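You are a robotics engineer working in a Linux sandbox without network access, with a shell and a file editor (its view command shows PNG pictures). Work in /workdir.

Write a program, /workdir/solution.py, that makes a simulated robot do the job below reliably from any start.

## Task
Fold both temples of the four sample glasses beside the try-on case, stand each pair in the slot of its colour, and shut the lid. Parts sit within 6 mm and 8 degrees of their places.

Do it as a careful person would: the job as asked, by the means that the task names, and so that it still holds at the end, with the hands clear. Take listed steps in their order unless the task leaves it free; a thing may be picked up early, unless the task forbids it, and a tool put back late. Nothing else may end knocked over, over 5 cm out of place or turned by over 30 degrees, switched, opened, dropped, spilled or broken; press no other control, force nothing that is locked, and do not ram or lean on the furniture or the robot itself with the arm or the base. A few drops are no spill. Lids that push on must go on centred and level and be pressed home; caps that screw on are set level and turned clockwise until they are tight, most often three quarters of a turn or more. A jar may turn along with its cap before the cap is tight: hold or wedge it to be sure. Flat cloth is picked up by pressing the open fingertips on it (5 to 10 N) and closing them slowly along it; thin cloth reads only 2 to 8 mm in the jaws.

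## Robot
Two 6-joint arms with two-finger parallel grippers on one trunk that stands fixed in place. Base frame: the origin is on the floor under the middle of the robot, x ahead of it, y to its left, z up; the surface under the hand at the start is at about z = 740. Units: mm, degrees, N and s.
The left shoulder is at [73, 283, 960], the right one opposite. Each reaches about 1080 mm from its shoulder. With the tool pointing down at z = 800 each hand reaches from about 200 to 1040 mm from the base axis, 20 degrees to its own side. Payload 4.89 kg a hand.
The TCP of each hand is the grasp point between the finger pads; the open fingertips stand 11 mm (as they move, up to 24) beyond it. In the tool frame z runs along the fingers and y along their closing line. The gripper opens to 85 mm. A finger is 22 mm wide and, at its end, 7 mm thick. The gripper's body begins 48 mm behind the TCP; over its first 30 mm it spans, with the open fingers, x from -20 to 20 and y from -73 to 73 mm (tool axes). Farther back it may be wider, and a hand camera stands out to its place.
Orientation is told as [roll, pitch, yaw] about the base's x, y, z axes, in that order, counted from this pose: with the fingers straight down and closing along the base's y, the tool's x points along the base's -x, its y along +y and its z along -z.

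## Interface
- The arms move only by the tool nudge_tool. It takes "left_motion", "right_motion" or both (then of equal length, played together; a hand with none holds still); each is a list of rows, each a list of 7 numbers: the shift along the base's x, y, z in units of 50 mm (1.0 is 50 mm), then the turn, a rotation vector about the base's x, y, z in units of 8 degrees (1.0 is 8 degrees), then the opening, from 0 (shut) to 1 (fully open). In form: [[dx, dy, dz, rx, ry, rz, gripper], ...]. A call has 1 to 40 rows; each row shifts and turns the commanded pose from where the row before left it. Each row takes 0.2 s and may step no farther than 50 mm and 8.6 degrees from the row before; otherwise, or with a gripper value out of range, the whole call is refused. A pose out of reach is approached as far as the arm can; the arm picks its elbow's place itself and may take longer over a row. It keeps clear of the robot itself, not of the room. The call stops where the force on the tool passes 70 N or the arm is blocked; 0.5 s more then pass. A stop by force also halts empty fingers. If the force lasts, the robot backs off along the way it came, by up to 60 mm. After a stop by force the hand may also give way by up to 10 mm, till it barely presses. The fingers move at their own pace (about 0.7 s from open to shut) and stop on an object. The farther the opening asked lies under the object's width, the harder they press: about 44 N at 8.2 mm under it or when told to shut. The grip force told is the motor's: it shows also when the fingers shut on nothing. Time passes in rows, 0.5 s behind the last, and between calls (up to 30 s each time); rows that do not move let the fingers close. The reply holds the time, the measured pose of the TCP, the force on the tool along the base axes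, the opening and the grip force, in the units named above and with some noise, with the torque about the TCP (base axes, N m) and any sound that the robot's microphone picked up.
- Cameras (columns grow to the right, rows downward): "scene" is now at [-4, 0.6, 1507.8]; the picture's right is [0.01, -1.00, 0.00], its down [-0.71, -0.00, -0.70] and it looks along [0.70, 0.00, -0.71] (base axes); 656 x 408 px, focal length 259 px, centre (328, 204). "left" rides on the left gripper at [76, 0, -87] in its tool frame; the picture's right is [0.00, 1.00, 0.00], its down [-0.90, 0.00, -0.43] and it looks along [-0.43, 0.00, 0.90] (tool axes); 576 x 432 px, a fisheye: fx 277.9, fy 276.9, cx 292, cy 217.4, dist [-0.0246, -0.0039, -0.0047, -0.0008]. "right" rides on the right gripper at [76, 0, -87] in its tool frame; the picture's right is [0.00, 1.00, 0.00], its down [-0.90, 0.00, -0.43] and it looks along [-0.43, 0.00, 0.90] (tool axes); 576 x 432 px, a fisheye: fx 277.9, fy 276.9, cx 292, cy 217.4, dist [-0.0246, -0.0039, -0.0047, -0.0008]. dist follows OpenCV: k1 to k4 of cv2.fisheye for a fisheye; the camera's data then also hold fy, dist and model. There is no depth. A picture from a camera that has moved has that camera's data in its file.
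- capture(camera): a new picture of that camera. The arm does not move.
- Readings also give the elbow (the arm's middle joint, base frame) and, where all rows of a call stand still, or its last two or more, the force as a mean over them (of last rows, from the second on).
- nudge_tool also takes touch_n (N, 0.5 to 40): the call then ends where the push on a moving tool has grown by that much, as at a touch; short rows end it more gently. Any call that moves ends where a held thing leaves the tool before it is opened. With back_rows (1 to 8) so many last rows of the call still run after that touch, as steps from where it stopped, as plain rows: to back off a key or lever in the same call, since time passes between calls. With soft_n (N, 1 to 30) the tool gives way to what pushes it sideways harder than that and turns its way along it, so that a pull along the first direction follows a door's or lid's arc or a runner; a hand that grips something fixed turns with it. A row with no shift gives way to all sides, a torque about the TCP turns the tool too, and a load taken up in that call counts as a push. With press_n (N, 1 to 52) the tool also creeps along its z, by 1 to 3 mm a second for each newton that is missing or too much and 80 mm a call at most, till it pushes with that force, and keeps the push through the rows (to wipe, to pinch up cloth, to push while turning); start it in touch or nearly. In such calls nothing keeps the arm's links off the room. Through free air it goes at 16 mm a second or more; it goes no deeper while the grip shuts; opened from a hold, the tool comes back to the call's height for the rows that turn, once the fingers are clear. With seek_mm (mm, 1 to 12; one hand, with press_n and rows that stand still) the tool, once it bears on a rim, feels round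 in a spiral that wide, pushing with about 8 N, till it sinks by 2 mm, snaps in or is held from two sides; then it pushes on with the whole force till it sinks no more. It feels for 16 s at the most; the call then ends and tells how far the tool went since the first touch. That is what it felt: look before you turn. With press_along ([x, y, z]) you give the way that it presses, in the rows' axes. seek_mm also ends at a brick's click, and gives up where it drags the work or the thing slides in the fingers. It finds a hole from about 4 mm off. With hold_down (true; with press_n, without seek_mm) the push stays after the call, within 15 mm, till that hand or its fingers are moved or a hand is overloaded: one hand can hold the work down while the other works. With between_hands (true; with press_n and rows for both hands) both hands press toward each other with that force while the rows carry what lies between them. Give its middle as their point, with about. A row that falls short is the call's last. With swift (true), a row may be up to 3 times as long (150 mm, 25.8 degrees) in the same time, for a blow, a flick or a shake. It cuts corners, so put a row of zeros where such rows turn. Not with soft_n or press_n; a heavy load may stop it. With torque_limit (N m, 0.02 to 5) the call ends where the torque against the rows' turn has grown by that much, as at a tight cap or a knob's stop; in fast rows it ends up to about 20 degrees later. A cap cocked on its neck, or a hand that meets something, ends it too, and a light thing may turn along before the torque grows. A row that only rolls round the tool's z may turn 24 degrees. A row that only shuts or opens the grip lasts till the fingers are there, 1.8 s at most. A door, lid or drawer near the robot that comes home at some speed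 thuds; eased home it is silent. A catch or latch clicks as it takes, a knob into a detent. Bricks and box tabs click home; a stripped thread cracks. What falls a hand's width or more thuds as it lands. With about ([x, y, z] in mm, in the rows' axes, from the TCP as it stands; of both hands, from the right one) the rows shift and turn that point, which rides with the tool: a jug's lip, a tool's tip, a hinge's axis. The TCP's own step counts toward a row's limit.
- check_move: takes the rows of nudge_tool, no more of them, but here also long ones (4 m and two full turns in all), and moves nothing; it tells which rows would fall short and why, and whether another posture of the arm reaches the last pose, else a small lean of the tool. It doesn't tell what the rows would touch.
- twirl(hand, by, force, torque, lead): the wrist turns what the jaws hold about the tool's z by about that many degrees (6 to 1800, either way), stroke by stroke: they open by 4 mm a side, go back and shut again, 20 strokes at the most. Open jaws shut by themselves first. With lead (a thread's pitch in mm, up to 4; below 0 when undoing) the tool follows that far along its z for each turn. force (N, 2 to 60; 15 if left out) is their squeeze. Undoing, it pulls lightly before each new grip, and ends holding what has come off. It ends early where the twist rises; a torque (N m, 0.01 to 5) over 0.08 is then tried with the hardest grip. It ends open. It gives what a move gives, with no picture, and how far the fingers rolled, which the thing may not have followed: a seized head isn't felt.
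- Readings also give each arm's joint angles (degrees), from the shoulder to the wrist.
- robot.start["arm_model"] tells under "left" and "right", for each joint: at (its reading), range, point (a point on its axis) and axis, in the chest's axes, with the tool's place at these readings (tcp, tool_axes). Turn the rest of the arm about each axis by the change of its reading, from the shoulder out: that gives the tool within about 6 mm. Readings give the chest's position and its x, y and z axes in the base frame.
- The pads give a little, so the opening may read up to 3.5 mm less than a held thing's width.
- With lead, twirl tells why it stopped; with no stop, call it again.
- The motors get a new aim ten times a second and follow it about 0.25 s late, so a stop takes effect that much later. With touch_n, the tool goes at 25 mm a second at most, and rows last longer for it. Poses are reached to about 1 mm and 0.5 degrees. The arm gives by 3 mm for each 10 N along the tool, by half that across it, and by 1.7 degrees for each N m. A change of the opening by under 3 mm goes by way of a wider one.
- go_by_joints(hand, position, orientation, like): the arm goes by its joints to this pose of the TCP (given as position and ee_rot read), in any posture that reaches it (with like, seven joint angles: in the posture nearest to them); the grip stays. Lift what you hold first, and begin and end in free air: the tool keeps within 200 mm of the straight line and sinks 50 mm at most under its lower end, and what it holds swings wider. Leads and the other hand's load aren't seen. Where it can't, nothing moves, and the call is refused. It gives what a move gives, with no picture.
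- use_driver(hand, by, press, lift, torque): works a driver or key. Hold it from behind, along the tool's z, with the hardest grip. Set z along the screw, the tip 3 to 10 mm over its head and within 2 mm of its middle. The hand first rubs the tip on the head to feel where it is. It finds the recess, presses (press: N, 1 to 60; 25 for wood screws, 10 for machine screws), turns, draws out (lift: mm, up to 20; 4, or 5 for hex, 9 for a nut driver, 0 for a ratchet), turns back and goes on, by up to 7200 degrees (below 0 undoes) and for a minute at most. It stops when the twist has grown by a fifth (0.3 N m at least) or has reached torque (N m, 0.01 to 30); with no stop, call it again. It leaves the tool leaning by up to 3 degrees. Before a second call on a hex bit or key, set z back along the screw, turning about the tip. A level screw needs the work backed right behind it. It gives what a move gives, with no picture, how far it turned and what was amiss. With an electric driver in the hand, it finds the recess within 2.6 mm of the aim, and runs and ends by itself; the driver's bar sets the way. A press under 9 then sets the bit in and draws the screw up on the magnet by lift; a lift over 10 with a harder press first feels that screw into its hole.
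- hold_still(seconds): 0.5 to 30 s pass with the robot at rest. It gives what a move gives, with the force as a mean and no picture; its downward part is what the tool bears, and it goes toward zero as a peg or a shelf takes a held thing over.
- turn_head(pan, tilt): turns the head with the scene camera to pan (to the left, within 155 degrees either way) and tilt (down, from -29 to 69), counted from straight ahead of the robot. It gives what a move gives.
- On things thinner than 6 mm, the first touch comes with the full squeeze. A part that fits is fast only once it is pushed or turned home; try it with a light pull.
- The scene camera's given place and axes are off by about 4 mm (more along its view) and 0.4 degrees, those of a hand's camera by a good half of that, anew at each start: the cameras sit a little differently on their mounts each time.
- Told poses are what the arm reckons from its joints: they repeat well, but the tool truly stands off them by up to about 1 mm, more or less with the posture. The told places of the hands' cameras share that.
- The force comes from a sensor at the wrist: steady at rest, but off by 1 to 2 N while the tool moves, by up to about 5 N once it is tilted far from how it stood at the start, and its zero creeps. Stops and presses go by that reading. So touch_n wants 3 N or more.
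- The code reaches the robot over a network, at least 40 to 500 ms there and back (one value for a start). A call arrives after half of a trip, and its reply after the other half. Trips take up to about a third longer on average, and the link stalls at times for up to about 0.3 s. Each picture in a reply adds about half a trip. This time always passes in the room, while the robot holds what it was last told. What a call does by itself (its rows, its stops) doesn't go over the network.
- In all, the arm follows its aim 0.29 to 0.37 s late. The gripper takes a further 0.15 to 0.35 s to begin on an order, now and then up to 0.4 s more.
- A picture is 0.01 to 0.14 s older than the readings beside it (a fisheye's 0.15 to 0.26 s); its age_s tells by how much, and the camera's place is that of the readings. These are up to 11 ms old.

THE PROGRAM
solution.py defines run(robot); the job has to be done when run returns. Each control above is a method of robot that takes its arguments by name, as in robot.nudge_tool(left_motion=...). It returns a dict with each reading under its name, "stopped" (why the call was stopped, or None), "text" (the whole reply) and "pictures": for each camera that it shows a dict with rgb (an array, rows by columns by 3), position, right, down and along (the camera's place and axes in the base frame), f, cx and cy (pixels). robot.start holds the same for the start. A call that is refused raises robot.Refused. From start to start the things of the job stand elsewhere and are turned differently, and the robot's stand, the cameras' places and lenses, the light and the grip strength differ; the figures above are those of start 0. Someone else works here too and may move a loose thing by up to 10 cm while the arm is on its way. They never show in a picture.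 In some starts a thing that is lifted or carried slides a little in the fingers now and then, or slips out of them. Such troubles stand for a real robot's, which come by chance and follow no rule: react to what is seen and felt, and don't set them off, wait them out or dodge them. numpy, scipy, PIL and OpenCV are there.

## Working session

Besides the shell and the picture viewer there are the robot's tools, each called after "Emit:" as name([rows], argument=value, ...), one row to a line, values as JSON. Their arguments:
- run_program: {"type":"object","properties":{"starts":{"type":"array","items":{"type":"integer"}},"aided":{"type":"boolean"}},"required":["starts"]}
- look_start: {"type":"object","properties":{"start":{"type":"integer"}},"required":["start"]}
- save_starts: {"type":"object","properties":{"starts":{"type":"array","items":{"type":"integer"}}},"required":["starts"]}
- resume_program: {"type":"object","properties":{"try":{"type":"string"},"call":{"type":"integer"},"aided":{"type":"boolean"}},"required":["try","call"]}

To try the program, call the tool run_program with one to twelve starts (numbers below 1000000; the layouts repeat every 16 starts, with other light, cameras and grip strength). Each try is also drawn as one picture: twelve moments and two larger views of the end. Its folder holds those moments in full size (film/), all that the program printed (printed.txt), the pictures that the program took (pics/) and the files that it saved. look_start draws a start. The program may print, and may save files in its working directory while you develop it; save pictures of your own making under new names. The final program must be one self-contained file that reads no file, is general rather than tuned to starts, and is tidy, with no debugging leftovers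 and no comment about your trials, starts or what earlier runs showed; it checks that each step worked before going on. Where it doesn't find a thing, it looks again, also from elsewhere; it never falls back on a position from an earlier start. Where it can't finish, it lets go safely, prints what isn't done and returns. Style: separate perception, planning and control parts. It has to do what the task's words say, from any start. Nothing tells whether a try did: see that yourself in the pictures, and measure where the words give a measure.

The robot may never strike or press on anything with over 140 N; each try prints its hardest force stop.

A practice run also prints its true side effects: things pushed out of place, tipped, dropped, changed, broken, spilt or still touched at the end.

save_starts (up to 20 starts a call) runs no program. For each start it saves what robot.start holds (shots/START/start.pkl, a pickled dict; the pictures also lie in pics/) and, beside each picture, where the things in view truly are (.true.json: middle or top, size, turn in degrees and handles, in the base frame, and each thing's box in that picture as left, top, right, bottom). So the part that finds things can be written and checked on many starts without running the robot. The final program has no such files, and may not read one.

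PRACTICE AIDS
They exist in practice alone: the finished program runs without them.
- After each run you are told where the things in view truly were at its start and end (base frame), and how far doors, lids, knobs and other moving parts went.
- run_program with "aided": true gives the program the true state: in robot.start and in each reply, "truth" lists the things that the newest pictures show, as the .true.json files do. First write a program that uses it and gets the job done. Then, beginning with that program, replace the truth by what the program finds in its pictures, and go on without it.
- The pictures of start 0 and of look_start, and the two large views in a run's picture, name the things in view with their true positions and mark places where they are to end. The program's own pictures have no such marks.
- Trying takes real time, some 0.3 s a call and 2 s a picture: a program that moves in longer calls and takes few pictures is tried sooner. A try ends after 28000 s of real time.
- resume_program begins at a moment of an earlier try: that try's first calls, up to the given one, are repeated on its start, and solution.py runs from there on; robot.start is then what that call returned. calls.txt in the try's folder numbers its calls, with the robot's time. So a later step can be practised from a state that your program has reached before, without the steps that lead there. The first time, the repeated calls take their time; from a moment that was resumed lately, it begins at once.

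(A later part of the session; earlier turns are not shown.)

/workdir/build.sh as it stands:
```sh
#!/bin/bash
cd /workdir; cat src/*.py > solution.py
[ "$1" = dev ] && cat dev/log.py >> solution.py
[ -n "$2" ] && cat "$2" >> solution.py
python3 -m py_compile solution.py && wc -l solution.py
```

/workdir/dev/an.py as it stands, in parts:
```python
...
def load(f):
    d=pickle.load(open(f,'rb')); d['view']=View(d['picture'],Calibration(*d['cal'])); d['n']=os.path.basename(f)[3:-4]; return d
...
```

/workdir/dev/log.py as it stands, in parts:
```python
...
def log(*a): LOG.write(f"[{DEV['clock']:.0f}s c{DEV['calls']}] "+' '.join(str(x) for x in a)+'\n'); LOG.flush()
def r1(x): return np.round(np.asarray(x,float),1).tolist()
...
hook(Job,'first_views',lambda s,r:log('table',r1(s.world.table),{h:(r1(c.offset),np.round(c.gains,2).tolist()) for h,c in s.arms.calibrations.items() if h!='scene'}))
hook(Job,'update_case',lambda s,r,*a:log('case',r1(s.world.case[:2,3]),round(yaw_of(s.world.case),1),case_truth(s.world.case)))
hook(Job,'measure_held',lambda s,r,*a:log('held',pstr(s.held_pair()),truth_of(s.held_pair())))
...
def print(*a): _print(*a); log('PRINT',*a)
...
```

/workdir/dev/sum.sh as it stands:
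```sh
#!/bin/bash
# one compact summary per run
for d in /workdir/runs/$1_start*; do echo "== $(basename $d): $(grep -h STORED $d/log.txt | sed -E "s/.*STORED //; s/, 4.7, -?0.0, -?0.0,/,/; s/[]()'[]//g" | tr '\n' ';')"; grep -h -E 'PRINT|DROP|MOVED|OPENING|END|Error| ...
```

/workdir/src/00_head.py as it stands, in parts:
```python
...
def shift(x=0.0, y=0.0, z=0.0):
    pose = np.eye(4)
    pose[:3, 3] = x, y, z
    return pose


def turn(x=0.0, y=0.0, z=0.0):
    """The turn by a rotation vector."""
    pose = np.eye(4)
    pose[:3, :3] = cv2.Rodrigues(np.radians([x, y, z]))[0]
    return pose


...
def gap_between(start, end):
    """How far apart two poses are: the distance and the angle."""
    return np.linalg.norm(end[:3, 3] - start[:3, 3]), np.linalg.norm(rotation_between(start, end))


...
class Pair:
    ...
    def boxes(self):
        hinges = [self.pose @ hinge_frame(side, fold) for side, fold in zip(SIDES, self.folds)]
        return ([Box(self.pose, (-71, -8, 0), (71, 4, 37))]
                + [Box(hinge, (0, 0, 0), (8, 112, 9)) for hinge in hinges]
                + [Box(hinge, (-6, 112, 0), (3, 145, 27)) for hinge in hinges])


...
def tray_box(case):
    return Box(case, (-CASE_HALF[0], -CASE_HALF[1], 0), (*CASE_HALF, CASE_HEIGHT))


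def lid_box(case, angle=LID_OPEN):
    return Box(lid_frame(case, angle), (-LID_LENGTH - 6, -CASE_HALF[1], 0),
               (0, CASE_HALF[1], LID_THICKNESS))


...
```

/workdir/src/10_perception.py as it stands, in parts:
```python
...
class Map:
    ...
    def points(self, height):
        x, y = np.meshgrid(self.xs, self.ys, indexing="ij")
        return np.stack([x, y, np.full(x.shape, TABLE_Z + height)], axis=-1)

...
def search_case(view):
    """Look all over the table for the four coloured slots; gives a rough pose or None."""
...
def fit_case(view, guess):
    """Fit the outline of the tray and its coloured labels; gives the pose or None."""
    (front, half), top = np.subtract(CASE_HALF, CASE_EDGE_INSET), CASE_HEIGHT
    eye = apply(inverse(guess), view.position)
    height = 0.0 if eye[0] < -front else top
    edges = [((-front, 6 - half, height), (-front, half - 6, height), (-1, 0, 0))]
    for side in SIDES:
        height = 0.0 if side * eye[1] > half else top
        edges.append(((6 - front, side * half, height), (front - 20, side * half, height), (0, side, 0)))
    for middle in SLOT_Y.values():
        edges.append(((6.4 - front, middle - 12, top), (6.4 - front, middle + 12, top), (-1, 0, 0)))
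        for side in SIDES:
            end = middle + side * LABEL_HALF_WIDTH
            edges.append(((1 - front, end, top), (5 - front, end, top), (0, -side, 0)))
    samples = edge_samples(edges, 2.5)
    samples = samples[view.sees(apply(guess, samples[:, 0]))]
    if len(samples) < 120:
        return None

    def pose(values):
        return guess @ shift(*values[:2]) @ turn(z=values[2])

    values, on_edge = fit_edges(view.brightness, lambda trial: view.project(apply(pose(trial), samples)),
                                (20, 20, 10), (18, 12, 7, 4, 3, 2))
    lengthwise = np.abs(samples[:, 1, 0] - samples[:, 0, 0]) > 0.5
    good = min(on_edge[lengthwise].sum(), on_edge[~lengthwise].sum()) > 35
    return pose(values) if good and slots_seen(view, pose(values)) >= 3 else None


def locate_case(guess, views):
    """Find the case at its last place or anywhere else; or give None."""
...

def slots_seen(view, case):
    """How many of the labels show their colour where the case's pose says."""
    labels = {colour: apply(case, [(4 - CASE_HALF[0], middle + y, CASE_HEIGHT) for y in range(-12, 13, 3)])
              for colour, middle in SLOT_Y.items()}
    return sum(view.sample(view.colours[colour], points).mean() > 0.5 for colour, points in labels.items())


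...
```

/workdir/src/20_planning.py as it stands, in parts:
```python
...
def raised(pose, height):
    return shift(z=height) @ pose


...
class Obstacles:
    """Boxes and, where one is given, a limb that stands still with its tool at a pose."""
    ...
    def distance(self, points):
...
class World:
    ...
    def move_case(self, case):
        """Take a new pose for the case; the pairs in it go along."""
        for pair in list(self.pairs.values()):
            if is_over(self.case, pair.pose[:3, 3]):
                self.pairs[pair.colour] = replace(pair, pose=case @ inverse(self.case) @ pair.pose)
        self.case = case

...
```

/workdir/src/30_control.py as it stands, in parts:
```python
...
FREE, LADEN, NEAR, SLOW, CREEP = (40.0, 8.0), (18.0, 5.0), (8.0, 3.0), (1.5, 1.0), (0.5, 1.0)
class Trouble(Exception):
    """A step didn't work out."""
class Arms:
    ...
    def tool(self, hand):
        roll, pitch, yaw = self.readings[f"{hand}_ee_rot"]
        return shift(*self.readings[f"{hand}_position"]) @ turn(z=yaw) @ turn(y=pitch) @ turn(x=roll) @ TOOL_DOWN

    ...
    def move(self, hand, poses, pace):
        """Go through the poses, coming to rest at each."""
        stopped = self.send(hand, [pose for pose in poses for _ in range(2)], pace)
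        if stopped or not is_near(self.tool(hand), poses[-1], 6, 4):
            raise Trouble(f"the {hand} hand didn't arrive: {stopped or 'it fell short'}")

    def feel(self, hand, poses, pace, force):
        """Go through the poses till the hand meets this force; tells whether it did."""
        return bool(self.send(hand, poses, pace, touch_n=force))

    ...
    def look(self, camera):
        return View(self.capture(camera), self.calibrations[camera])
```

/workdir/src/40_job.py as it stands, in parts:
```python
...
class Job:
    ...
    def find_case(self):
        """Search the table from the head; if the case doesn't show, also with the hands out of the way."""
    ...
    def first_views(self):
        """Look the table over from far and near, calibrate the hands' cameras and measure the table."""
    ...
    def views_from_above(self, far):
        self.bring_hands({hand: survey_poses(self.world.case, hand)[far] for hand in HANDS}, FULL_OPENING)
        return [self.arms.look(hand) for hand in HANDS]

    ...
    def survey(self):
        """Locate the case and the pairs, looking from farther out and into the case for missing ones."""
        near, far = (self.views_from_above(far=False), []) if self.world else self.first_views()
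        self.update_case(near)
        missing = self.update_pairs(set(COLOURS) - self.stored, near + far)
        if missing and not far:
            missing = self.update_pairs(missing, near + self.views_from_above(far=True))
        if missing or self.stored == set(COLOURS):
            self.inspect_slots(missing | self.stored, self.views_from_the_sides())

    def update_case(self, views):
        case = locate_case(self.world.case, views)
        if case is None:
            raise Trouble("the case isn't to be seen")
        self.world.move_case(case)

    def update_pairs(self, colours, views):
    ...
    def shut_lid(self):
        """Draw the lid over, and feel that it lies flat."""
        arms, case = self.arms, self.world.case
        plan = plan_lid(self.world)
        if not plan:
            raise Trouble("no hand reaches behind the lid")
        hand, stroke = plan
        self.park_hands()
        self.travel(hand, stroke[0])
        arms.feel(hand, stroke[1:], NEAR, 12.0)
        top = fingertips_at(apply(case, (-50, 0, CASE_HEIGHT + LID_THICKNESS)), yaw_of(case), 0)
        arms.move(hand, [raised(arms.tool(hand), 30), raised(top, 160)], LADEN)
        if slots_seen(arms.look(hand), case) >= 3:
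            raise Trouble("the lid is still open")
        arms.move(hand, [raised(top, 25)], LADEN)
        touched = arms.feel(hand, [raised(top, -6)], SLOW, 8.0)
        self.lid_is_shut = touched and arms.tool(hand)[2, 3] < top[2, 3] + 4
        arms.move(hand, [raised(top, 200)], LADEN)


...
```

```bash
cd /workdir && python3 - <<'EOF'
import re
def sub(f,a,b):
    s=open(f).read(); assert s.count(a)==1,(f,a,s.count(a)); open(f,'w').write(s.replace(a,b))
sub('src/10_perception.py',"return pose(values) if good and slots_seen(view, pose(values)) >= 3 else None","return pose(values) if good and labels_seen(view, pose(values)) >= 2 else None")
sub('src/10_perception.py',"def slots_seen(view, case):","def labels_seen(view, case):")
sub('src/40_job.py','''        """Locate the case and the pairs, looking from farther out and into the case for missing ones."""
        near, far = (self.views_from_above(far=False), []) if self.world else self.first_views()
        self.update_case(near)
        missing''','''        """Locate the case and the pairs; look for what is missing from farther out and from the sides."""
        near, far = (self.views_from_above(far=False), []) if self.world else self.first_views()
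        if not self.try_update_case(near):
            self.world.move_case(self.find_case())
            far, near = self.views_from_above(far=True), self.views_from_above(far=False)
            self.update_case(near + far)
        missing''')
sub('src/40_job.py','''    def update_case(self, views):
        case = locate_case(self.world.case, views)
        if case is None:
            raise Trouble("the case isn't to be seen")
        self.world.move_case(case)
''','''    def try_update_case(self, views):
        case = locate_case(self.world.case, views)
        if case is not None:
            self.world.move_case(case)
        return case is not None

    def update_case(self, views):
        if not self.try_update_case(views):
            raise Trouble("the case isn't to be seen")
''')
sub('src/40_job.py','''        if slots_seen(arms.look(hand), case) >= 3:
            raise Trouble("the lid is still open")
        arms.move(hand, [raised(top, 25)], LADEN)
        touched = arms.feel(hand, [raised(top, -6)], SLOW, 8.0)
        self.lid_is_shut = touched and arms.tool(hand)[2, 3] < top[2, 3] + 4
        arms.move(hand, [raised(top, 200)], LADEN)
''','''        if search_case(arms.look(hand)) is not None:
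            raise Trouble("the slots still show under the lid")
        touched = (arms.feel(hand, [raised(top, 20)], NEAR, 8.0)
                   or arms.feel(hand, [raised(top, -6)], SLOW, 8.0))
        self.lid_is_shut = touched and arms.tool(hand)[2, 3] < top[2, 3] + 4
        arms.move(hand, [raised(top, 200)], LADEN)
        if not self.lid_is_shut:
            raise Trouble("the lid doesn't lie flat")
''')
EOF
sed -i "s/hook(Job,'update_case'/hook(Job,'try_update_case'/" dev/log.py
cat > t16.py <<'EOF'
exec(open('dev/an.py').read())
for run in sys.argv[1:]:
    F=sorted(glob.glob(f'runs/{run}/cap*.pkl'))[-5:]
    out=[]
    for f in F:
        d=load(f); r=search_case(d['view']); tc=d['case']
        out.append(f"{d['camera'][0]}:{None if r is None else np.round(gap_between(r,tc)).tolist()}")
    print(run,out,flush=True)
EOF
python3 t16.py 014_start0 014_start1 015_start13 015_start16 015_start18 015_start20 018_start22
```

```text
014_start0 ['l:[6.0, 0.0]', 'r:[3.0, 0.0]', 'l:[12.0, 3.0]', 'r:[8.0, 1.0]', 'l:None']
014_start1 ['l:[9.0, 3.0]', 'r:[6.0, 1.0]', 'l:[13.0, 1.0]', 'r:[4.0, 3.0]', 'l:None']
015_start13 ['l:[5.0, 2.0]', 'r:[10.0, 2.0]', 'l:[10.0, 2.0]', 'r:[10.0, 2.0]', 'l:None']
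015_start16 ['l:[5.0, 0.0]', 'r:[4.0, 0.0]', 'l:[11.0, 0.0]', 'r:[11.0, 0.0]', 'l:None']
015_start18 ['l:[5.0, 1.0]', 'r:[5.0, 1.0]', 'l:[10.0, 1.0]', 'r:[9.0, 3.0]', 'r:None']
015_start20 ['l:[3.0, 0.0]', 'r:[10.0, 0.0]', 'l:[11.0, 4.0]', 'r:[13.0, 4.0]', 'r:None']
018_start22 ['r:[5.0, 1.0]', 'l:[7.0, 1.0]', 'r:[5.0, 1.0]', 'l:[7.0, 1.0]', 'r:[5.0, 1.0]']
```

```bash
cd /workdir && cat > dev/mover.py <<'EOF'

# dev: after a survey, believe that a thing stands up to 100 mm from where it does
DONE=set(); _survey=Job.survey
def survey_moved(s):
    _survey(s); w=s.world
    rng=np.random.default_rng(int(abs(s.arms.robot.start['left_position'][0])*10)+len(s.stored)); n=len(s.stored)
    if n in DONE: return
    DONE.add(n)
    for _ in range(300):
        a=rng.uniform(0,2*np.pi); d=rng.uniform(20,100); D=shift(d*np.cos(a),d*np.sin(a))
        if n in(0,2):
            p=min((p for c,p in w.pairs.items() if c not in s.stored),key=lambda p:p.pose[0,3])
            q=replace(p,pose=D@p.pose@turn(z=rng.uniform(-20,20))); pts=q.points(10)
            if Obstacles(w.boxes(without=p.colour)[1:]).distance(pts).min()>12 and pts[:,0].min()>w.table.front+15:
                w.pairs[p.colour]=q; log('DROP-belief',p.colour,r1(D[:2,3])); return
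        elif n in(3,4):
            c=D@w.case@turn(z=rng.uniform(-8,8)); pts=[p.points(10) for k,p in w.pairs.items() if k not in s.stored]
            if not pts or Obstacles([tray_box(c),lid_box(c)]).distance(np.vstack(pts)).min()>10:
                w.move_case(c); log('DROP-belief case',r1(D[:2,3])); return
Job.survey=survey_moved
EOF
./build.sh dev dev/mover.py
```

```text
1732 solution.py
```

Emit:
run_program(starts=[2,5,8,10], aided=true)

```text
start 2: the program ran to its end; ended at 664 s after 265 calls; force stops 0; side effects: none; picture: runs/019_start2/film.png
truly, at the start (base frame, mm): try-on case middle [763.0, -143.0, 753.0], turned -109.0 degrees; sample glasses middle [829.0, -340.0, 758.0], turned -177.0 degrees; sample glasses middle [655.0, 5.0, 758.0], turned -1.0 degrees; sample glasses middle [649.0, -337.0, 758.0], turned 171.0 degrees; sample glasses middle [799.0, 90.0, 758.0], turned -20.0 degrees; edging block middle [613.0, -550.0, 756.0], turned -90.0 degrees; edging block middle [658.0, -550.0, 756.0], turned -90.0 degrees; edging block middle [703.0, -550.0, 756.0], turned -90.0 degrees; job ticket middle [745.0, -562.0, 773.0], turned -90.0 degrees; teal left temple middle [707.0, -419.0, 747.0], turned to 0.0 degrees (shut 0.0, open 89.0); teal right temple middle [569.0, -397.0, 747.0], turned to 0.0 degrees (shut 0.0, open 89.0); tinted blank middle [628.0, -627.0, 764.0], turned -55.0 degrees; red right temple middle [763.0, -416.0, 747.0], turned to 0.0 degrees (shut 0.0, open 89.0); tinted blank middle [713.0, -627.0, 764.0], turned -115.0 degrees; blank board middle [723.0, -593.0, 750.0], turned -90.0 degrees; job ticket middle [815.0, -562.0, 773.0], turned -90.0 degrees
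truly, at the end (base frame, mm): try-on case middle [763.0, -143.0, 753.0], turned -109.0 degrees; sample glasses middle [786.0, -73.0, 763.0], turned 161.0 degrees; sample glasses middle [769.0, -118.0, 763.0], turned 162.0 degrees; sample glasses middle [755.0, -161.0, 763.0], turned 161.0 degrees; sample glasses middle [738.0, -213.0, 763.0], turned -19.0 degrees; edging block middle [613.0, -550.0, 756.0], turned -90.0 degrees; thumb nut middle [627.0, 335.0, 747.0], turned -90.0 degrees; marker arm middle [649.0, 505.0, 750.0], turned -90.0 degrees; edging block middle [658.0, -550.0, 756.0], turned -90.0 degrees; telescope bridge middle [664.0, 415.0, 753.0], turned -90.0 degrees; tinted blank middle [628.0, -627.0, 764.0], turned -55.0 degrees; edging block middle [703.0, -550.0, 756.0], turned -90.0 degrees; job ticket middle [745.0, -562.0, 773.0], turned -90.0 degrees; tinted blank middle [713.0, -627.0, 764.0], turned -115.0 degrees; blank board middle [723.0, -593.0, 750.0], turned -90.0 degrees; eyepiece middle [802.0, 425.0, 756.0], turned -90.0 degrees
truly, parts that move: teal left temple turns from 0 (shut) to 89 (open) degrees: 0 at the start, 0 to 89 on the way, 89 at the end; teal right temple turns from 0 (shut) to 89 (open) degrees: 0 at the start, 0 to 85.2 on the way, 85.2 at the end; red right temple turns from 0 (shut) to 89 (open) degrees: 0 at the start, 0 to 85.2 on the way, 85.2 at the end; purple right temple turns from 0 (shut) to 89 (open) degrees: 0 at the start, 0 to 89 on the way, 89 at the end; yellow right temple turns from 0 (shut) to 89 (open) degrees: -0 at the start, -0 to 85.2 on the way, 85.2 at the end; purple left temple turns from 0 (shut) to 89 (open) degrees: 0 at the start, 0 to 85.3 on the way, 85.2 at the end; yellow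 left temple turns from 0 (shut) to 89 (open) degrees: -0 at the start, -0 to 89 on the way, 89 at the end; try-on case lid turns from 0 (shut) to 112 (open) degrees: 112 at the start, -0 to 112 on the way, -0 at the end
Trouble: the purple pair is no longer where it was.
Trouble: the case is no longer where it was.
Trouble: the slots still show under the lid.
All four pairs are stored and the lid is shut.

start 5: the program ran to its end; ended at 712 s after 256 calls; force stops 0; side effects: none; picture: runs/019_start5/film.png
truly, at the start (base frame, mm): try-on case middle [669.0, -33.0, 753.0], turned -43.0 degrees; sample glasses middle [741.0, -225.0, 758.0], turned 175.0 degrees; sample glasses middle [551.0, 172.0, 758.0], turned 5.0 degrees; sample glasses middle [552.0, -210.0, 758.0], turned 178.0 degrees; sample glasses middle [773.0, 178.0, 758.0], turned 3.0 degrees; teal left temple middle [619.0, -284.0, 747.0], turned to 0.0 degrees (shut 0.0, open 89.0); red right temple middle [665.0, -290.0, 747.0], turned to 0.0 degrees (shut 0.0, open 89.0); try-on case lid middle [766.0, 71.0, 842.0], turned to 112.0 degrees (shut 0.0, open 112.0); yellow left temple middle [475.0, 237.0, 747.0], turned to -0.0 degrees (shut 0.0, open 89.0); yellow right temple middle [615.0, 249.0, 747.0], turned to -0.0 degrees (shut 0.0, open 89.0); teal right temple middle [479.0, -279.0, 747.0], turned to 0.0 degrees (shut 0.0, open 89.0); purple left temple middle [700.0, 246.0, 747.0], turned to 0.0 degrees (shut 0.0, open 89.0); job ticket middle [645.0, -462.0, 773.0], turned -90.0 degrees; edging block middle [603.0, -450.0, 756.0], turned -90.0 degrees; red left temple middle [805.0, -302.0, 747.0], turned to 0.0 degrees (shut 0.0, open 89.0); edging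 block middle [558.0, -450.0, 756.0], turned -90.0 degrees
truly, at the end (base frame, mm): try-on case middle [669.0, -33.0, 753.0], turned -43.0 degrees; sample glasses middle [618.0, 13.0, 763.0], turned 47.0 degrees; sample glasses middle [648.0, -13.0, 763.0], turned -134.0 degrees; sample glasses middle [689.0, -52.0, 763.0], turned 47.0 degrees; sample glasses middle [718.0, -80.0, 763.0], turned -133.0 degrees; edging block middle [513.0, -450.0, 756.0], turned -90.0 degrees; thumb nut middle [527.0, 435.0, 747.0], turned -90.0 degrees; tinted blank middle [528.0, -527.0, 764.0], turned -55.0 degrees; edging block middle [558.0, -450.0, 756.0], turned -90.0 degrees; edging block middle [603.0, -450.0, 756.0], turned -90.0 degrees; telescope bridge middle [564.0, 515.0, 753.0], turned -90.0 degrees; job ticket middle [645.0, -462.0, 773.0], turned -90.0 degrees; tinted blank middle [613.0, -527.0, 764.0], turned -115.0 degrees; blank board middle [623.0, -493.0, 750.0], turned -90.0 degrees; marker arm middle [549.0, 605.0, 750.0], turned -90.0 degrees; job ticket middle [715.0, -462.0, 773.0], turned -90.0 degrees
truly, parts that move: teal left temple turns from 0 (shut) to 89 (open) degrees: 0 at the start, 0 to 85.2 on the way, 85.2 at the end; red right temple turns from 0 (shut) to 89 (open) degrees: 0 at the start, 0 to 85.2 on the way, 85.2 at the end; try-on case lid turns from 0 (shut) to 112 (open) degrees: 112 at the start, -0 to 112 on the way, -0 at the end; yellow left temple turns from 0 (shut) to 89 (open) degrees: -0 at the start, -0 to 89 on the way, 89 at the end; yellow right temple turns from 0 (shut) to 89 (open) degrees: -0 at the start, -0 to 85.2 on the way, 85.2 at the end; teal right temple turns from 0 (shut) to 89 (open) degrees: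 0 at the start, 0 to 89 on the way, 89 at the end; purple left temple turns from 0 (shut) to 89 (open) degrees: 0 at the start, 0 to 89 on the way, 89 at the end; red left temple turns from 0 (shut) to 89 (open) degrees: 0 at the start, 0 to 89 on the way, 89 at the end
Trouble: the case is no longer where it was.
Trouble: the slots still show under the lid.
All four pairs are stored and the lid is shut.

start 8: the program ran to its end; ended at 982 s after 385 calls; force stops 0; side effects: none; picture: runs/019_start8/film.png
truly, at the start (base frame, mm): try-on case middle [670.0, 56.0, 753.0], turned -63.0 degrees; sample glasses middle [846.0, -125.0, 758.0], turned 170.0 degrees; sample glasses middle [578.0, 261.0, 758.0], turned 33.0 degrees; sample glasses middle [688.0, -183.0, 758.0], turned 174.0 degrees; sample glasses middle [731.0, 281.0, 758.0], turned 9.0 degrees; teal right temple middle [611.0, -246.0, 747.0], turned to 0.1 degrees (shut 0.0, open 89.0); teal left temple middle [750.0, -262.0, 747.0], turned to -0.0 degrees (shut 0.0, open 89.0); red right temple middle [765.0, -183.0, 747.0], turned to 0.4 degrees (shut 0.0, open 89.0); job ticket middle [645.0, -412.0, 773.0], turned -90.0 degrees; edging block middle [603.0, -400.0, 756.0], turned -90.0 degrees; job ticket middle [715.0, -412.0, 773.0], turned -90.0 degrees; edging block middle [558.0, -400.0, 756.0], turned -90.0 degrees; yellow left temple middle [481.0, 283.0, 747.0], turned to 0.0 degrees (shut 0.0, open 89.0); job ticket middle [750.0, -412.0, 773.0], turned -90.0 degrees; yellow right temple middle [598.0, 359.0, 747.0], turned to 0.0 degrees (shut 0.0, open 89.0); edging block middle [513.0, -400.0, 756.0], turned -90.0 degrees
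truly, at the end (base frame, mm): try-on case middle [674.0, 66.0, 753.0], turned -62.0 degrees; sample glasses middle [641.0, 127.0, 763.0], turned 29.0 degrees; sample glasses middle [661.0, 89.0, 763.0], turned -151.0 degrees; sample glasses middle [684.0, 47.0, 763.0], turned -151.0 degrees; sample glasses middle [728.0, 13.0, 778.0], turned 18.0 degrees; tinted blank middle [528.0, -477.0, 764.0], turned -55.0 degrees; edging block middle [513.0, -400.0, 756.0], turned -90.0 degrees; edging block middle [558.0, -400.0, 756.0], turned -90.0 degrees; thumb nut middle [527.0, 485.0, 747.0], turned -90.0 degrees; edging block middle [603.0, -400.0, 756.0], turned -90.0 degrees; tinted blank middle [613.0, -477.0, 764.0], turned -115.0 degrees; job ticket middle [645.0, -412.0, 773.0], turned -90.0 degrees; blank board middle [623.0, -443.0, 750.0], turned -90.0 degrees; telescope bridge middle [564.0, 565.0, 753.0], turned -90.0 degrees; tinted blank middle [698.0, -477.0, 764.0], turned -30.0 degrees; job ticket middle [715.0, -412.0, 773.0], turned -90.0 degrees
truly, parts that move: teal right temple turns from 0 (shut) to 89 (open) degrees: 0.1 at the start, 0.1 to 85.2 on the way, 85.2 at the end; teal left temple turns from 0 (shut) to 89 (open) degrees: -0 at the start, -0 to 89 on the way, 89 at the end; red right temple turns from 0 (shut) to 89 (open) degrees: 0.4 at the start, 0.4 to 89 on the way, 89 at the end; yellow left temple turns from 0 (shut) to 89 (open) degrees: 0 at the start, 0 to 89 on the way, 89 at the end; yellow right temple turns from 0 (shut) to 89 (open) degrees: 0 at the start, 0 to 85.2 on the way, 85.2 at the end; try-on case lid turns from 0 (shut) to 112 (open) degrees: 112 at the start, 112 to 112 on the way, 112 at the end; purple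 right temple turns from 0 (shut) to 89 (open) degrees: 0 at the start, 0 to 89 on the way, 88.9 at the end; purple left temple turns from 0 (shut) to 89 (open) degrees: 0 at the start, 0 to 85.2 on the way, 80.8 at the end
Trouble: the yellow pair is no longer where it was.
Trouble: the purple pair is no longer where it was.
Trouble: the temples of the red pair don't fold.
Trouble: the fingers met something over the purple pair.
Trouble: the purple pair is no longer where it was.
Trouble: the purple pair is no longer where it was.
Trouble: the purple pair is no longer where it was.
Trouble: the fingers missed the purple pair.
Trouble: the fingers missed the purple pair.
Not done: the purple pair isn't in its slot; the lid isn't shut.

start 10: the program ran to its end; ended at 687 s after 276 calls; force stops 0; side effects: none; picture: runs/019_start10/film.png
truly, at the start (base frame, mm): try-on case middle [734.0, -53.0, 753.0], turned -83.0 degrees; sample glasses middle [786.0, -254.0, 758.0], turned 170.0 degrees; sample glasses middle [636.0, 173.0, 758.0], turned 10.0 degrees; sample glasses middle [598.0, -256.0, 758.0], turned -168.0 degrees; sample glasses middle [819.0, 130.0, 758.0], turned 1.0 degrees; teal right temple middle [544.0, -340.0, 747.0], turned to 0.0 degrees (shut 0.0, open 89.0); teal left temple middle [681.0, -311.0, 747.0], turned to 0.0 degrees (shut 0.0, open 89.0); yellow left temple middle [554.0, 231.0, 747.0], turned to 0.0 degrees (shut 0.0, open 89.0); red right temple middle [705.0, -312.0, 747.0], turned to 0.0 degrees (shut 0.0, open 89.0); edging block middle [563.0, -500.0, 756.0], turned -90.0 degrees; edging block middle [608.0, -500.0, 756.0], turned -90.0 degrees; edging block middle [653.0, -500.0, 756.0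], turned -90.0 degrees; job ticket middle [695.0, -512.0, 773.0], turned -90.0 degrees; yellow right temple middle [692.0, 256.0, 747.0], turned to 0.0 degrees (shut 0.0, open 89.0); thumb nut middle [577.0, 385.0, 747.0], turned -90.0 degrees; tinted blank middle [578.0, -577.0, 764.0], turned -55.0 degrees
truly, at the end (base frame, mm): try-on case middle [734.0, -53.0, 753.0], turned -83.0 degrees; sample glasses middle [724.0, 21.0, 763.0], turned -174.0 degrees; sample glasses middle [731.0, -32.0, 763.0], turned 8.0 degrees; sample glasses middle [736.0, -74.0, 763.0], turned -172.0 degrees; sample glasses middle [743.0, -127.0, 763.0], turned 8.0 degrees; edging block middle [563.0, -500.0, 756.0], turned -90.0 degrees; thumb nut middle [577.0, 385.0, 747.0], turned -90.0 degrees; edging block middle [608.0, -500.0, 756.0], turned -90.0 degrees; tinted blank middle [578.0, -577.0, 764.0], turned -55.0 degrees; telescope bridge middle [614.0, 465.0, 753.0], turned -90.0 degrees; marker arm middle [599.0, 555.0, 750.0], turned -90.0 degrees; edging block middle [653.0, -500.0, 756.0], turned -90.0 degrees; job ticket middle [695.0, -512.0, 773.0], turned -90.0 degrees; tinted blank middle [663.0, -577.0, 764.0], turned -115.0 degrees; blank board middle [673.0, -543.0, 750.0], turned -90.0 degrees; eyepiece middle [752.0, 475.0, 756.0], turned -90.0 degrees
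truly, parts that move: teal right temple turns from 0 (shut) to 89 (open) degrees: 0 at the start, 0 to 85.2 on the way, 85.2 at the end; teal left temple turns from 0 (shut) to 89 (open) degrees: 0 at the start, 0 to 89 on the way, 89 at the end; yellow left temple turns from 0 (shut) to 89 (open) degrees: 0 at the start, 0 to 85.2 on the way, 85.1 at the end; red right temple turns from 0 (shut) to 89 (open) degrees: 0 at the start, 0 to 85.2 on the way, 85.2 at the end; yellow right temple turns from 0 (shut) to 89 (open) degrees: 0 at the start, 0 to 89 on the way, 89 at the end; try-on case lid turns from 0 (shut) to 112 (open) degrees: 112 at the start, -0 to 112 on the way, -0 at the end; purple right temple turns from 0 (shut) to 89 (open) degrees: -0 at the start, -0 to 89 on the way, 89 at the end; purple left temple turns from 0 (shut) to 89 (open) degrees: -0 at the start, -0 to 85.2 on the way, 85.2 at the end
Trouble: the teal pair is no longer where it was.
Trouble: the red pair is no longer where it was.
Trouble: the case is no longer where it was.
Trouble: the slots still show under the lid.
All four pairs are stored and the lid is shut.
```

```bash
cd /workdir && dev/sum.sh 019; cut -c1-210 runs/019_start8/log.txt | grep -v '^\[[0-9]*s c[0-9]*\] case' | sed -n '30,140p'
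```

```text
== 019_start10: teal, -0.6, -21.1, -179.3;yellow, -0.4, 21.2, 0.8;red, -0.9, 74.7, 179.4;purple, -0.1, -74.5, 1.2;
[12s c9] DROP-belief teal [-4.3, 37.9]
[52s c14] PRINT Trouble: the teal pair is no longer where it was.
[269s c109] DROP-belief red [-16.2, 34.3]
[282s c114] PRINT Trouble: the red pair is no longer where it was.
[408s c166] DROP-belief case [-6.4, -40.8]
[486s c197] PRINT Trouble: the case is no longer where it was.
[591s c247] DROP-belief case [53.3, 19.0]
[613s c252] PRINT Trouble: the slots still show under the lid.
[687s c276] PRINT All four pairs are stored and the lid is shut.
[687s c276] END {'yellow', 'teal', 'purple', 'red'} True cpu 63
== 019_start2: yellow, -2.5, 25.6, -179.3;teal, -1.4, -20.6, -179.7;purple, -0.8, -74.3, 0.3;red, -1.0, 73.7, 179.8;
[12s c9] DROP-belief teal [18.0, 17.0]
[245s c98] DROP-belief purple [-30.6, -38.0]
[256s c103] PRINT Trouble: the purple pair is no longer where it was.
[370s c153] DROP-belief case [9.2, 45.6]
[461s c185] PRINT Trouble: the case is no longer where it was.
[572s c236] DROP-belief case [64.3, 32.6]
[590s c241] PRINT Trouble: the slots still show under the lid.
[664s c265] PRINT All four pairs are stored and the lid is shut.
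[664s c265] END {'yellow', 'red', 'teal', 'purple'} True cpu 59
== 019_start5: yellow, 0.3, 29.0, 179.2;teal, -0.3, -27.6, 0.1;purple, -1.0, -67.9, 179.8;red, -1.1, 68.7, -0.2;
[14s c9] DROP-belief teal [20.3, 0.7]
[129s c39]    OPENING left 7.4 -> 6.6 27.8 [618.2, 180.0, 762.0] yaw 90.7 lean 2.0 folds [89.1, 84.3] rows 30 left
[232s c80] MOVED red [741.0, -225.0, 739.7] 175 -> [617.0, -221.0, 764.7] 175 lean 0
[246s c85] MOVED red [617.0, -221.0, 764.7] 175 -> [741.0, -225.0, 739.7] 175 lean 0
[267s c98] DROP-belief red [45.7, 11.7]
[392s c144] DROP-belief case [-31.2, -27.7]
[487s c176] PRINT Trouble: the case is no longer where it was.
[610s c227] DROP-belief case [49.6, 29.1]
[631s c232] PRINT Trouble: the slots still show under the lid.
[711s c256] PRINT All four pairs are stored and the lid is shut.
[711s c256] END {'red', 'yellow', 'teal', 'purple'} True cpu 60
== 019_start8: yellow, 0.2, 26.8, 179.9;teal, -0.6, -21.0, 179.6;purple, -1.0, -74.7, 0.5;red, -0.5, 69.4, 0.7;teal, -0.1, -21.5, -179.3;
[14s c9] DROP-belief yellow [-0.1, -35.2]
[58s c14] PRINT Trouble: the yellow pair is no longer where it was.
[301s c108] DROP-belief purple [-41.0, -44.3]
[314s c113] PRINT Trouble: the purple pair is no longer where it was.
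[453s c165] DROP-belief case [84.6, 42.0]
[485s c177] MOVED yellow [658.0, 80.0, 744.7] -153 -> [659.0, 84.0, 744.7] -154 lean 0
[485s c177] MOVED teal [679.0, 37.0, 744.7] -153 -> [681.0, 45.0, 744.7] -160 lean 0
[485s c177] MOVED purple [703.0, -11.0, 744.7] 28 -> [718.5, 16.5, 785.0] 30 lean 84
[485s c177] MOVED case [670.0, 56.0, 740.0] 27 -> [671.0, 61.0, 740.0] 26 lean 0
[502s c184] MOVED purple [718.5, 16.5, 785.8] 30 -> [734.7, -2.5, 767.3] 11 lean 31
[514s c191] MOVED purple [734.7, -2.5, 767.3] 11 -> [734.1, -0.5, 764.1] 12 lean 30
[560s c217] PRINT Trouble: the temples of the red pair don't fold.
[810s c318] PRINT Trouble: the fingers met something over the purple pair.
[839s c329] PRINT Trouble: the purple pair is no longer where it was.
[867s c340] PRINT Trouble: the purple pair is no longer where it was.
[896s c351] PRINT Trouble: the purple pair is no longer where it was.
[936s c367] PRINT Trouble: the fingers missed the purple pair.
[947s c372] MOVED purple [735.0, 2.5, 762.6] 13 -> [733.7, 4.2, 763.0] 17 lean 35
[976s c383] PRINT Trouble: the fingers missed the purple pair.
[981s c385] PRINT Not done: the purple pair isn't in its slot; the lid isn't shut.
[981s c385] END {'red', 'yellow', 'teal'} False cpu 103
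[285s c99]    . right [642.1, 21.6, 794.5] F [0.1, 0.2, 0.3] o 7.6 TOUCH row 10  
[285s c99] release [679.1, 38.1, 745.7] yaw -153.1 lean 0.2 folds [89.2, 85.1]
[289s c102] incase teal 1 1 [-0.3, -20.5, 5.7, -0.3, -0.0, 179.7] 0.94 True | true [-0.1, 0.4, -1.0, 0.0, -0.2, -0.3] (89.0, 85.2) 0.1s
[289s c102] STORED [('teal', [-0.6, -21.0, 4.7, 0.0, 0.0, 179.6])]
[301s c108] DROP-belief purple [-41.0, -44.3]
[301s c108] plan_storing purple right grip [-41.4, -1.3, 49.3] st [595.0, 180.0, 764.0] yaw 15 push 230 cost 436 1.3s
[314s c113] measure purple [731.6, 281.5, 740.0] yaw 9.2 lean 0.0 folds [-0.1, -0.2] 0.95 | true [-0.6, -0.4, -0.3, -0.0, 0.0, -0.2] (0.0, 0.0) 0.2s
[314s c113] PRINT Trouble: the purple pair is no longer where it was.
[330s c120] locate purple [731.0, 279.7, 740.0] yaw 8.0 lean 0.0 folds [-0.8, 0.9] 0.94 | true [0.2, 1.3, -0.3, -0.0, 0.0, 1.0] (0.0, 0.0) 0.1s
[330s c120] plan_storing purple left grip [-41.4, -1.3, 49.3] st [520.0, 305.0, 764.0] yaw -120 push 230 cost 570 1.0s
[343s c125] measure purple [732.4, 280.1, 740.0] yaw 9.2 lean 0.0 folds [-0.3, -0.1] 0.95 | true [-1.2, 1.2, -0.3, -0.0, 0.0, -0.1] (0.0, 0.0) 0.2s
[352s c129] picked, opening 7.6
[364s c133] held [519.7, 306.7, 765.2] yaw -120.3 lean 0.1 folds [-0.6, 0.4] | true [0.4, 0.6, -0.5, 0.0, -0.1, 0.5] (0.0, 0.0)
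[384s c140] held [520.0, 306.6, 765.3] yaw -120.4 lean 0.5 folds [-0.4, 89.2] | true [0.5, 0.2, -0.6, -0.2, -0.7, 0.4] (0.0, 89.0)
[404s c147] held [519.6, 306.6, 765.1] yaw -120.4 lean 0.8 folds [85.0, 89.3] | true [0.4, 0.5, -0.4, 0.3, -0.2, 0.4] (85.2, 89.0)
[428s c153] held [707.1, -11.5, 788.9] yaw 26.8 lean 1.1 folds [84.0, 89.1] | true [-1.7, 1.2, -0.2, 0.1, 1.1, 0.8] (85.2, 89.0)
[436s c156]    . left [668.7, -31.5, 796.0] F [-1.5, 0.8, 0.0] o 7.6 TOUCH row 10  
[436s c156] release [704.5, -11.2, 746.3] yaw 27.2 lean 0.1 folds [85.0, 89.3]
[441s c159] incase purple 1 1 [0.5, -74.7, 6.3, 0.0, -0.1, 0.5] 0.94 True | true [-1.3, 0.1, -1.6, -0.0, 0.1, -0.0] (85.2, 89.0) 0.1s
[441s c159] STORED [('purple', [-1.0, -74.7, 4.7, 0.0, 0.0, 0.5])]
[453s c165] DROP-belief case [84.6, 42.0]
[453s c165] plan_storing red left grip [41.4, -1.3, 49.3] st [670.0, -20.0, 764.0] yaw 150 push 310 cost 421 0.9s
[467s c170] measure red [846.5, -125.3, 740.0] yaw 171.1 lean 0.0 folds [-0.3, 6.0] 0.95 | true [0.5, -0.2, -0.3, 0.0, -0.0, -0.2] (0.0, 6.3) 0.3s
[477s c174] picked, opening 7.6
[485s c177] MOVED yellow [658.0, 80.0, 744.7] -153 -> [659.0, 84.0, 744.7] -154 lean 0
[485s c177] MOVED teal [679.0, 37.0, 744.7] -153 -> [681.0, 45.0, 744.7] -160 lean 0
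[485s c177] MOVED purple [703.0, -11.0, 744.7] 28 -> [718.5, 16.5, 785.0] 30 lean 84
[485s c177] MOVED case [670.0, 56.0, 740.0] 27 -> [671.0, 61.0, 740.0] 26 lean 0
[485s c178] held [671.9, -21.5, 776.4] yaw 149.3 lean 8.3 folds [0.2, 5.9] | true [0.2, 1.2, -0.5, 0.2, -0.0, -0.3] (0.2, 6.2)
[498s c181]    . right [631.5, -79.9, 783.9] F [-0.9, -0.7, -0.5] o 0.0 TOUCH row 24  
[502s c184] MOVED purple [718.5, 16.5, 785.8] 30 -> [734.7, -2.5, 767.3] 11 lean 31
[502s c185] held [671.1, -20.7, 767.1] yaw 149.5 lean 0.4 folds [-0.0, 60.1] | true [-0.1, 0.5, -1.4, 0.2, -0.1, -0.5] (0.2, 60.0)
[510s c188]    . right [629.6, -78.7, 780.6] F [0.4, -0.3, -0.2] o 0.0 TOUCH row 8 ( 
[514s c191] MOVED purple [734.7, -2.5, 767.3] 11 -> [734.1, -0.5, 764.1] 12 lean 30
[514s c192] held [671.1, -20.4, 766.8] yaw 150.2 lean 0.4 folds [-0.1, 62.5] | true [0.6, 1.1, -1.1, 0.2, -0.3, -0.2] (0.2, 62.5)
[521s c195]    . right [633.1, -76.4, 780.7] F [0.5, -0.1, -0.6] o 0.0 TOUCH row 8 ( 
[526s c199] held [670.3, -20.7, 767.3] yaw 150.3 lean 0.5 folds [0.1, 64.0] | true [0.1, 0.4, -1.6, 0.4, -0.2, -0.3] (0.2, 64.0)
[534s c202]    . right [633.9, -74.9, 781.5] F [0.5, -0.5, 0.0] o 0.0 TOUCH row 8 ( 
[538s c206] held [670.5, -20.5, 767.1] yaw 149.7 lean 0.2 folds [0.1, 64.1] | true [0.1, 0.9, -1.4, 0.3, 0.2, -0.1] (0.2, 64.0)
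[546s c209]    . right [633.9, -73.7, 781.5] F [0.1, 0.0, -0.7] o 0.0 TOUCH row 8 ( 
[550s c213] held [670.6, -20.5, 767.3] yaw 149.9 lean 0.2 folds [0.1, 65.2] | true [0.3, 0.7, -1.6, 0.1, 0.1, -0.3] (0.2, 65.2)
[558s c216]    . right [634.3, -73.8, 780.7] F [0.7, -0.1, -0.4] o 0.0 TOUCH row 8 ( 
[560s c217] PRINT Trouble: the temples of the red pair don't fold.
[566s c220]    . left [638.9, -0.1, 814.0] F [0.0, 0.7, 1.0] o 7.9 TOUCH row 1 ( 
[566s c220] release [670.9, -20.3, 767.3] yaw 149.9 lean 0.2 folds [0.1, 65.2]
[582s c228] plan_storing red right grip [-41.4, -1.3, 49.3] st [620.0, 255.0, 764.0] yaw 90 push 230 cost 425 0.4s
[602s c233] measure red [671.0, -19.5, 767.3] yaw 150.0 lean 0.3 folds [-0.0, 65.4] 0.95 | true [0.6, 0.9, -1.6, -0.2, -0.1, -0.3] (0.2, 65.4) 0.2s
[612s c237] picked, opening 7.6
[620s c241] held [620.1, 254.6, 763.9] yaw 91.3 lean 0.2 folds [0.4, 65.3] | true [0.5, 0.1, -1.2, 0.2, -0.0, -0.4] (0.1, 65.5)
[636s c248] held [620.9, 255.0, 763.2] yaw 90.6 lean 1.6 folds [0.3, 89.1] | true [-0.0, -0.7, -0.5, -0.1, -0.4, -0.2] (0.1, 89.0)
[656s c255] held [621.7, 254.9, 763.1] yaw 90.4 lean 2.4 folds [84.6, 89.3] | true [-0.1, 0.2, -0.4, 0.7, 0.4, 0.1] (85.2, 89.0)
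[668s c260] held [642.5, 121.7, 788.6] yaw 28.1 lean 1.1 folds [83.6, 90.7] | true [0.2, 1.6, 1.1, 0.7, 1.3, -0.0] (85.2, 89.0)
[677s c263]    . right [605.3, 105.9, 795.4] F [0.1, -0.5, -0.3] o 7.6 TOUCH row 11  
[677s c263] release [640.4, 127.1, 743.8] yaw 28.6 lean 0.7 folds [84.6, 89.3]
[681s c266] incase red 1 1 [0.1, 68.3, 3.8, -0.2, -0.6, 0.5] 0.95 True | true [0.8, 1.1, 0.9, 0.2, 0.6, -0.6] (85.2, 89.0) 0.1s
[681s c266] STORED [('red', [-0.5, 69.4, 4.7, 0.0, 0.0, 0.7])]
[715s c281] incase red 1 2 [-0.1, 68.9, 3.8, -0.2, -0.6, 0.2] 0.97 True | true [0.9, 0.2, 0.9, 0.2, 0.6, -0.0] (85.2, 89.0) 0.1s
[715s c281] incase yellow 1 2 [0.3, 26.9, 5.0, 0.0, 0.0, -180.0] 0.91 True | true [0.1, 0.7, -0.3, 0.0, -0.0, 0.3] (89.0, 85.2) 0.1s
[715s c281] incase teal 1 2 [2.9, -18.8, 5.7, -0.3, -0.0, 173.0] 0.97 False | true [0.8, -0.6, -1.0, 0.0, -0.2, 0.3] (89.0, 85.2) 0.1s
[715s c281] incase purple 1 2 [11.0, -63.7, 6.3, 0.0, -0.1, -0.9] 0.72 False | true [13.5, -20.6, 15.9, -29.9, -6.7, -16.4] (79.8, 88.9) 0.1s
[715s c281] plan_storing teal left grip [41.4, -1.3, 49.3] st [595.0, -70.0, 764.0] yaw 165 push 310 cost 335 0.6s
[735s c289] picked, opening 7.6
[745s c293] held [594.8, -70.1, 764.9] yaw 164.2 lean 1.3 folds [89.2, 85.0] | true [0.7, -0.0, -1.2, 0.5, -0.2, -0.2] (89.0, 85.2)
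[760s c298] held [682.2, 50.7, 787.8] yaw -151.3 lean 1.0 folds [90.4, 84.6] | true [1.5, 0.2, -0.1, 0.3, -1.2, -0.2] (89.0, 85.2)
[769s c301]    . left [648.3, 29.1, 795.1] F [-1.6, 1.1, 0.3] o 7.6 TOUCH row 11  
[769s c301] release [685.2, 47.1, 744.7] yaw -151.1 lean 0.6 folds [89.2, 85.0]
[773s c304] incase teal 1 1 [1.1, -21.4, 4.7, -1.0, 0.1, 179.6] 0.94 True | true [0.9, -0.2, 0.0, -0.0, -0.6, 0.5] (89.0, 85.2) 0.1s
[773s c304] STORED [('teal', [-0.1, -21.5, 4.7, -0.0, -0.0, -179.3])]
[785s c310] locate purple [731.5, 14.3, 762.8] yaw 15.5 lean 17.1 folds [83.0, 88.9] 0.91 | true [0.2, -11.2, -3.2, -16.3, 1.3, -1.5] (79.9, 88.9) 4.4s
[785s c310] plan_storing purple left grip [-41.4, -1.3, 49.3] st [695.0, -70.0, 764.0] yaw -165 push 230 cost 486 0.8s
[802s c315] measure purple [728.7, 5.0, 763.7] yaw 20.8 lean 17.1 folds [83.8, 77.5] 0.59 | true [4.9, -3.3, -3.2, -16.3, 2.1, -6.8] (79.9, 88.9) 0.2s
[807s c317]    . left [679.1, -2.8, 814.1] F [-1.4, 2.1, 1.0] o 28.4 TOUCH row 6 ( 
[810s c318] PRINT Trouble: the fingers met something over the purple pair.
[821s c324] plan_storing purple right grip [-44.5, -1.0, 49.3] st [645.0, -145.0, 764.0] yaw 75 push 230 cost 529 1.8s
[839s c329] measure purple [724.3, 3.5, 761.4] yaw 20.0 lean 15.8 folds [84.2, 78.1] 0.58 | true [9.7, -4.4, -1.3, -18.2, 0.2, -6.9] (80.7, 89.0) 0.2s
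[839s c329] PRINT Trouble: the purple pair is no longer where it was.
[850s c335] plan_storing purple right grip [-38.5, -1.6, 48.5] st [645.0, -145.0, 764.0] yaw 75 push 230 cost 611 1.3s
[867s c340] measure purple None None None 0.2s
[867s c340] PRINT Trouble: the purple pair is no longer where it was.
[878s c346] locate purple [732.0, 7.5, 763.3] yaw 11.4 lean 21.7 folds [81.0, 86.2] 0.89 | true [1.9, -4.8, -2.8, -9.8, -4.5, 0.1] (80.7, 89.0) 5.8s
[878s c346] plan_storing purple right grip [-41.4, -1.3, 49.3] st [645.0, -145.0, 764.0] yaw 75 push 230 cost 559 2.0s
[896s c351] measure purple [726.1, 1.7, 764.2] yaw 17.6 lean 21.7 folds [83.1, 100.5] 0.64 | true [8.5, -0.9, -2.8, -10.0, -3.9, -6.5] (80.7, 89.0) 0.2s
[896s c351] PRINT Trouble: the purple pair is no longer where it was.
[907s c357] plan_storing purple left grip [-41.4, -1.3, 49.3] st [695.0, -70.0, 764.0] yaw -165 push 230 cost 633 1.1s
[924s c362] measure purple [732.6, 5.3, 767.0] yaw 14.5 lean 25.3 folds [90.4, 82.1] 0.6 | true [1.1, -1.0, -5.5, -6.3, -3.6, -3.1] (80.7, 89.0) 0.2s
[932s c365] release [732.8, 5.4, 766.8] yaw 14.5 lean 24.9 folds [90.4, 82.1]
[936s c367] PRINT Trouble: the fingers missed the purple pair.
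[947s c372] MOVED purple [735.0, 2.5, 762.6] 13 -> [733.7, 4.2, 763.0] 17 lean 35
[947s c373] locate purple [729.8, 10.1, 772.4] yaw 15.2 lean 32.3 folds [84.1, 81.4] 0.89 | true [2.3, -0.7, -11.5, -1.0, -10.7, -4.2] (80.8, 88.9) 4.3s
[947s c373] plan_storing purple left grip [-44.5, -1.0, 49.3] st [495.0, -170.0, 764.0] yaw -75 push 230 cost 696 0.8s
[964s c378] measure purple [729.6, 6.3, 774.7] yaw 16.6 lean 32.3 folds [82.6, 95.5] 0.7 | true [3.7, 3.5, -11.5, -1.1, -10.7, -5.9] (80.8, 88.9) 0.2s
[972s c381] release [729.4, 6.7, 774.3] yaw 16.8 lean 32.0 folds [82.6, 95.5]
[976s c383] PRINT Trouble: the fingers missed the purple pair.
[981s c385] PRINT Not done: the purple pair isn't in its slot; the lid isn't shut.
[981s c385] END {'red', 'yellow', 'teal'} False cpu 103
```

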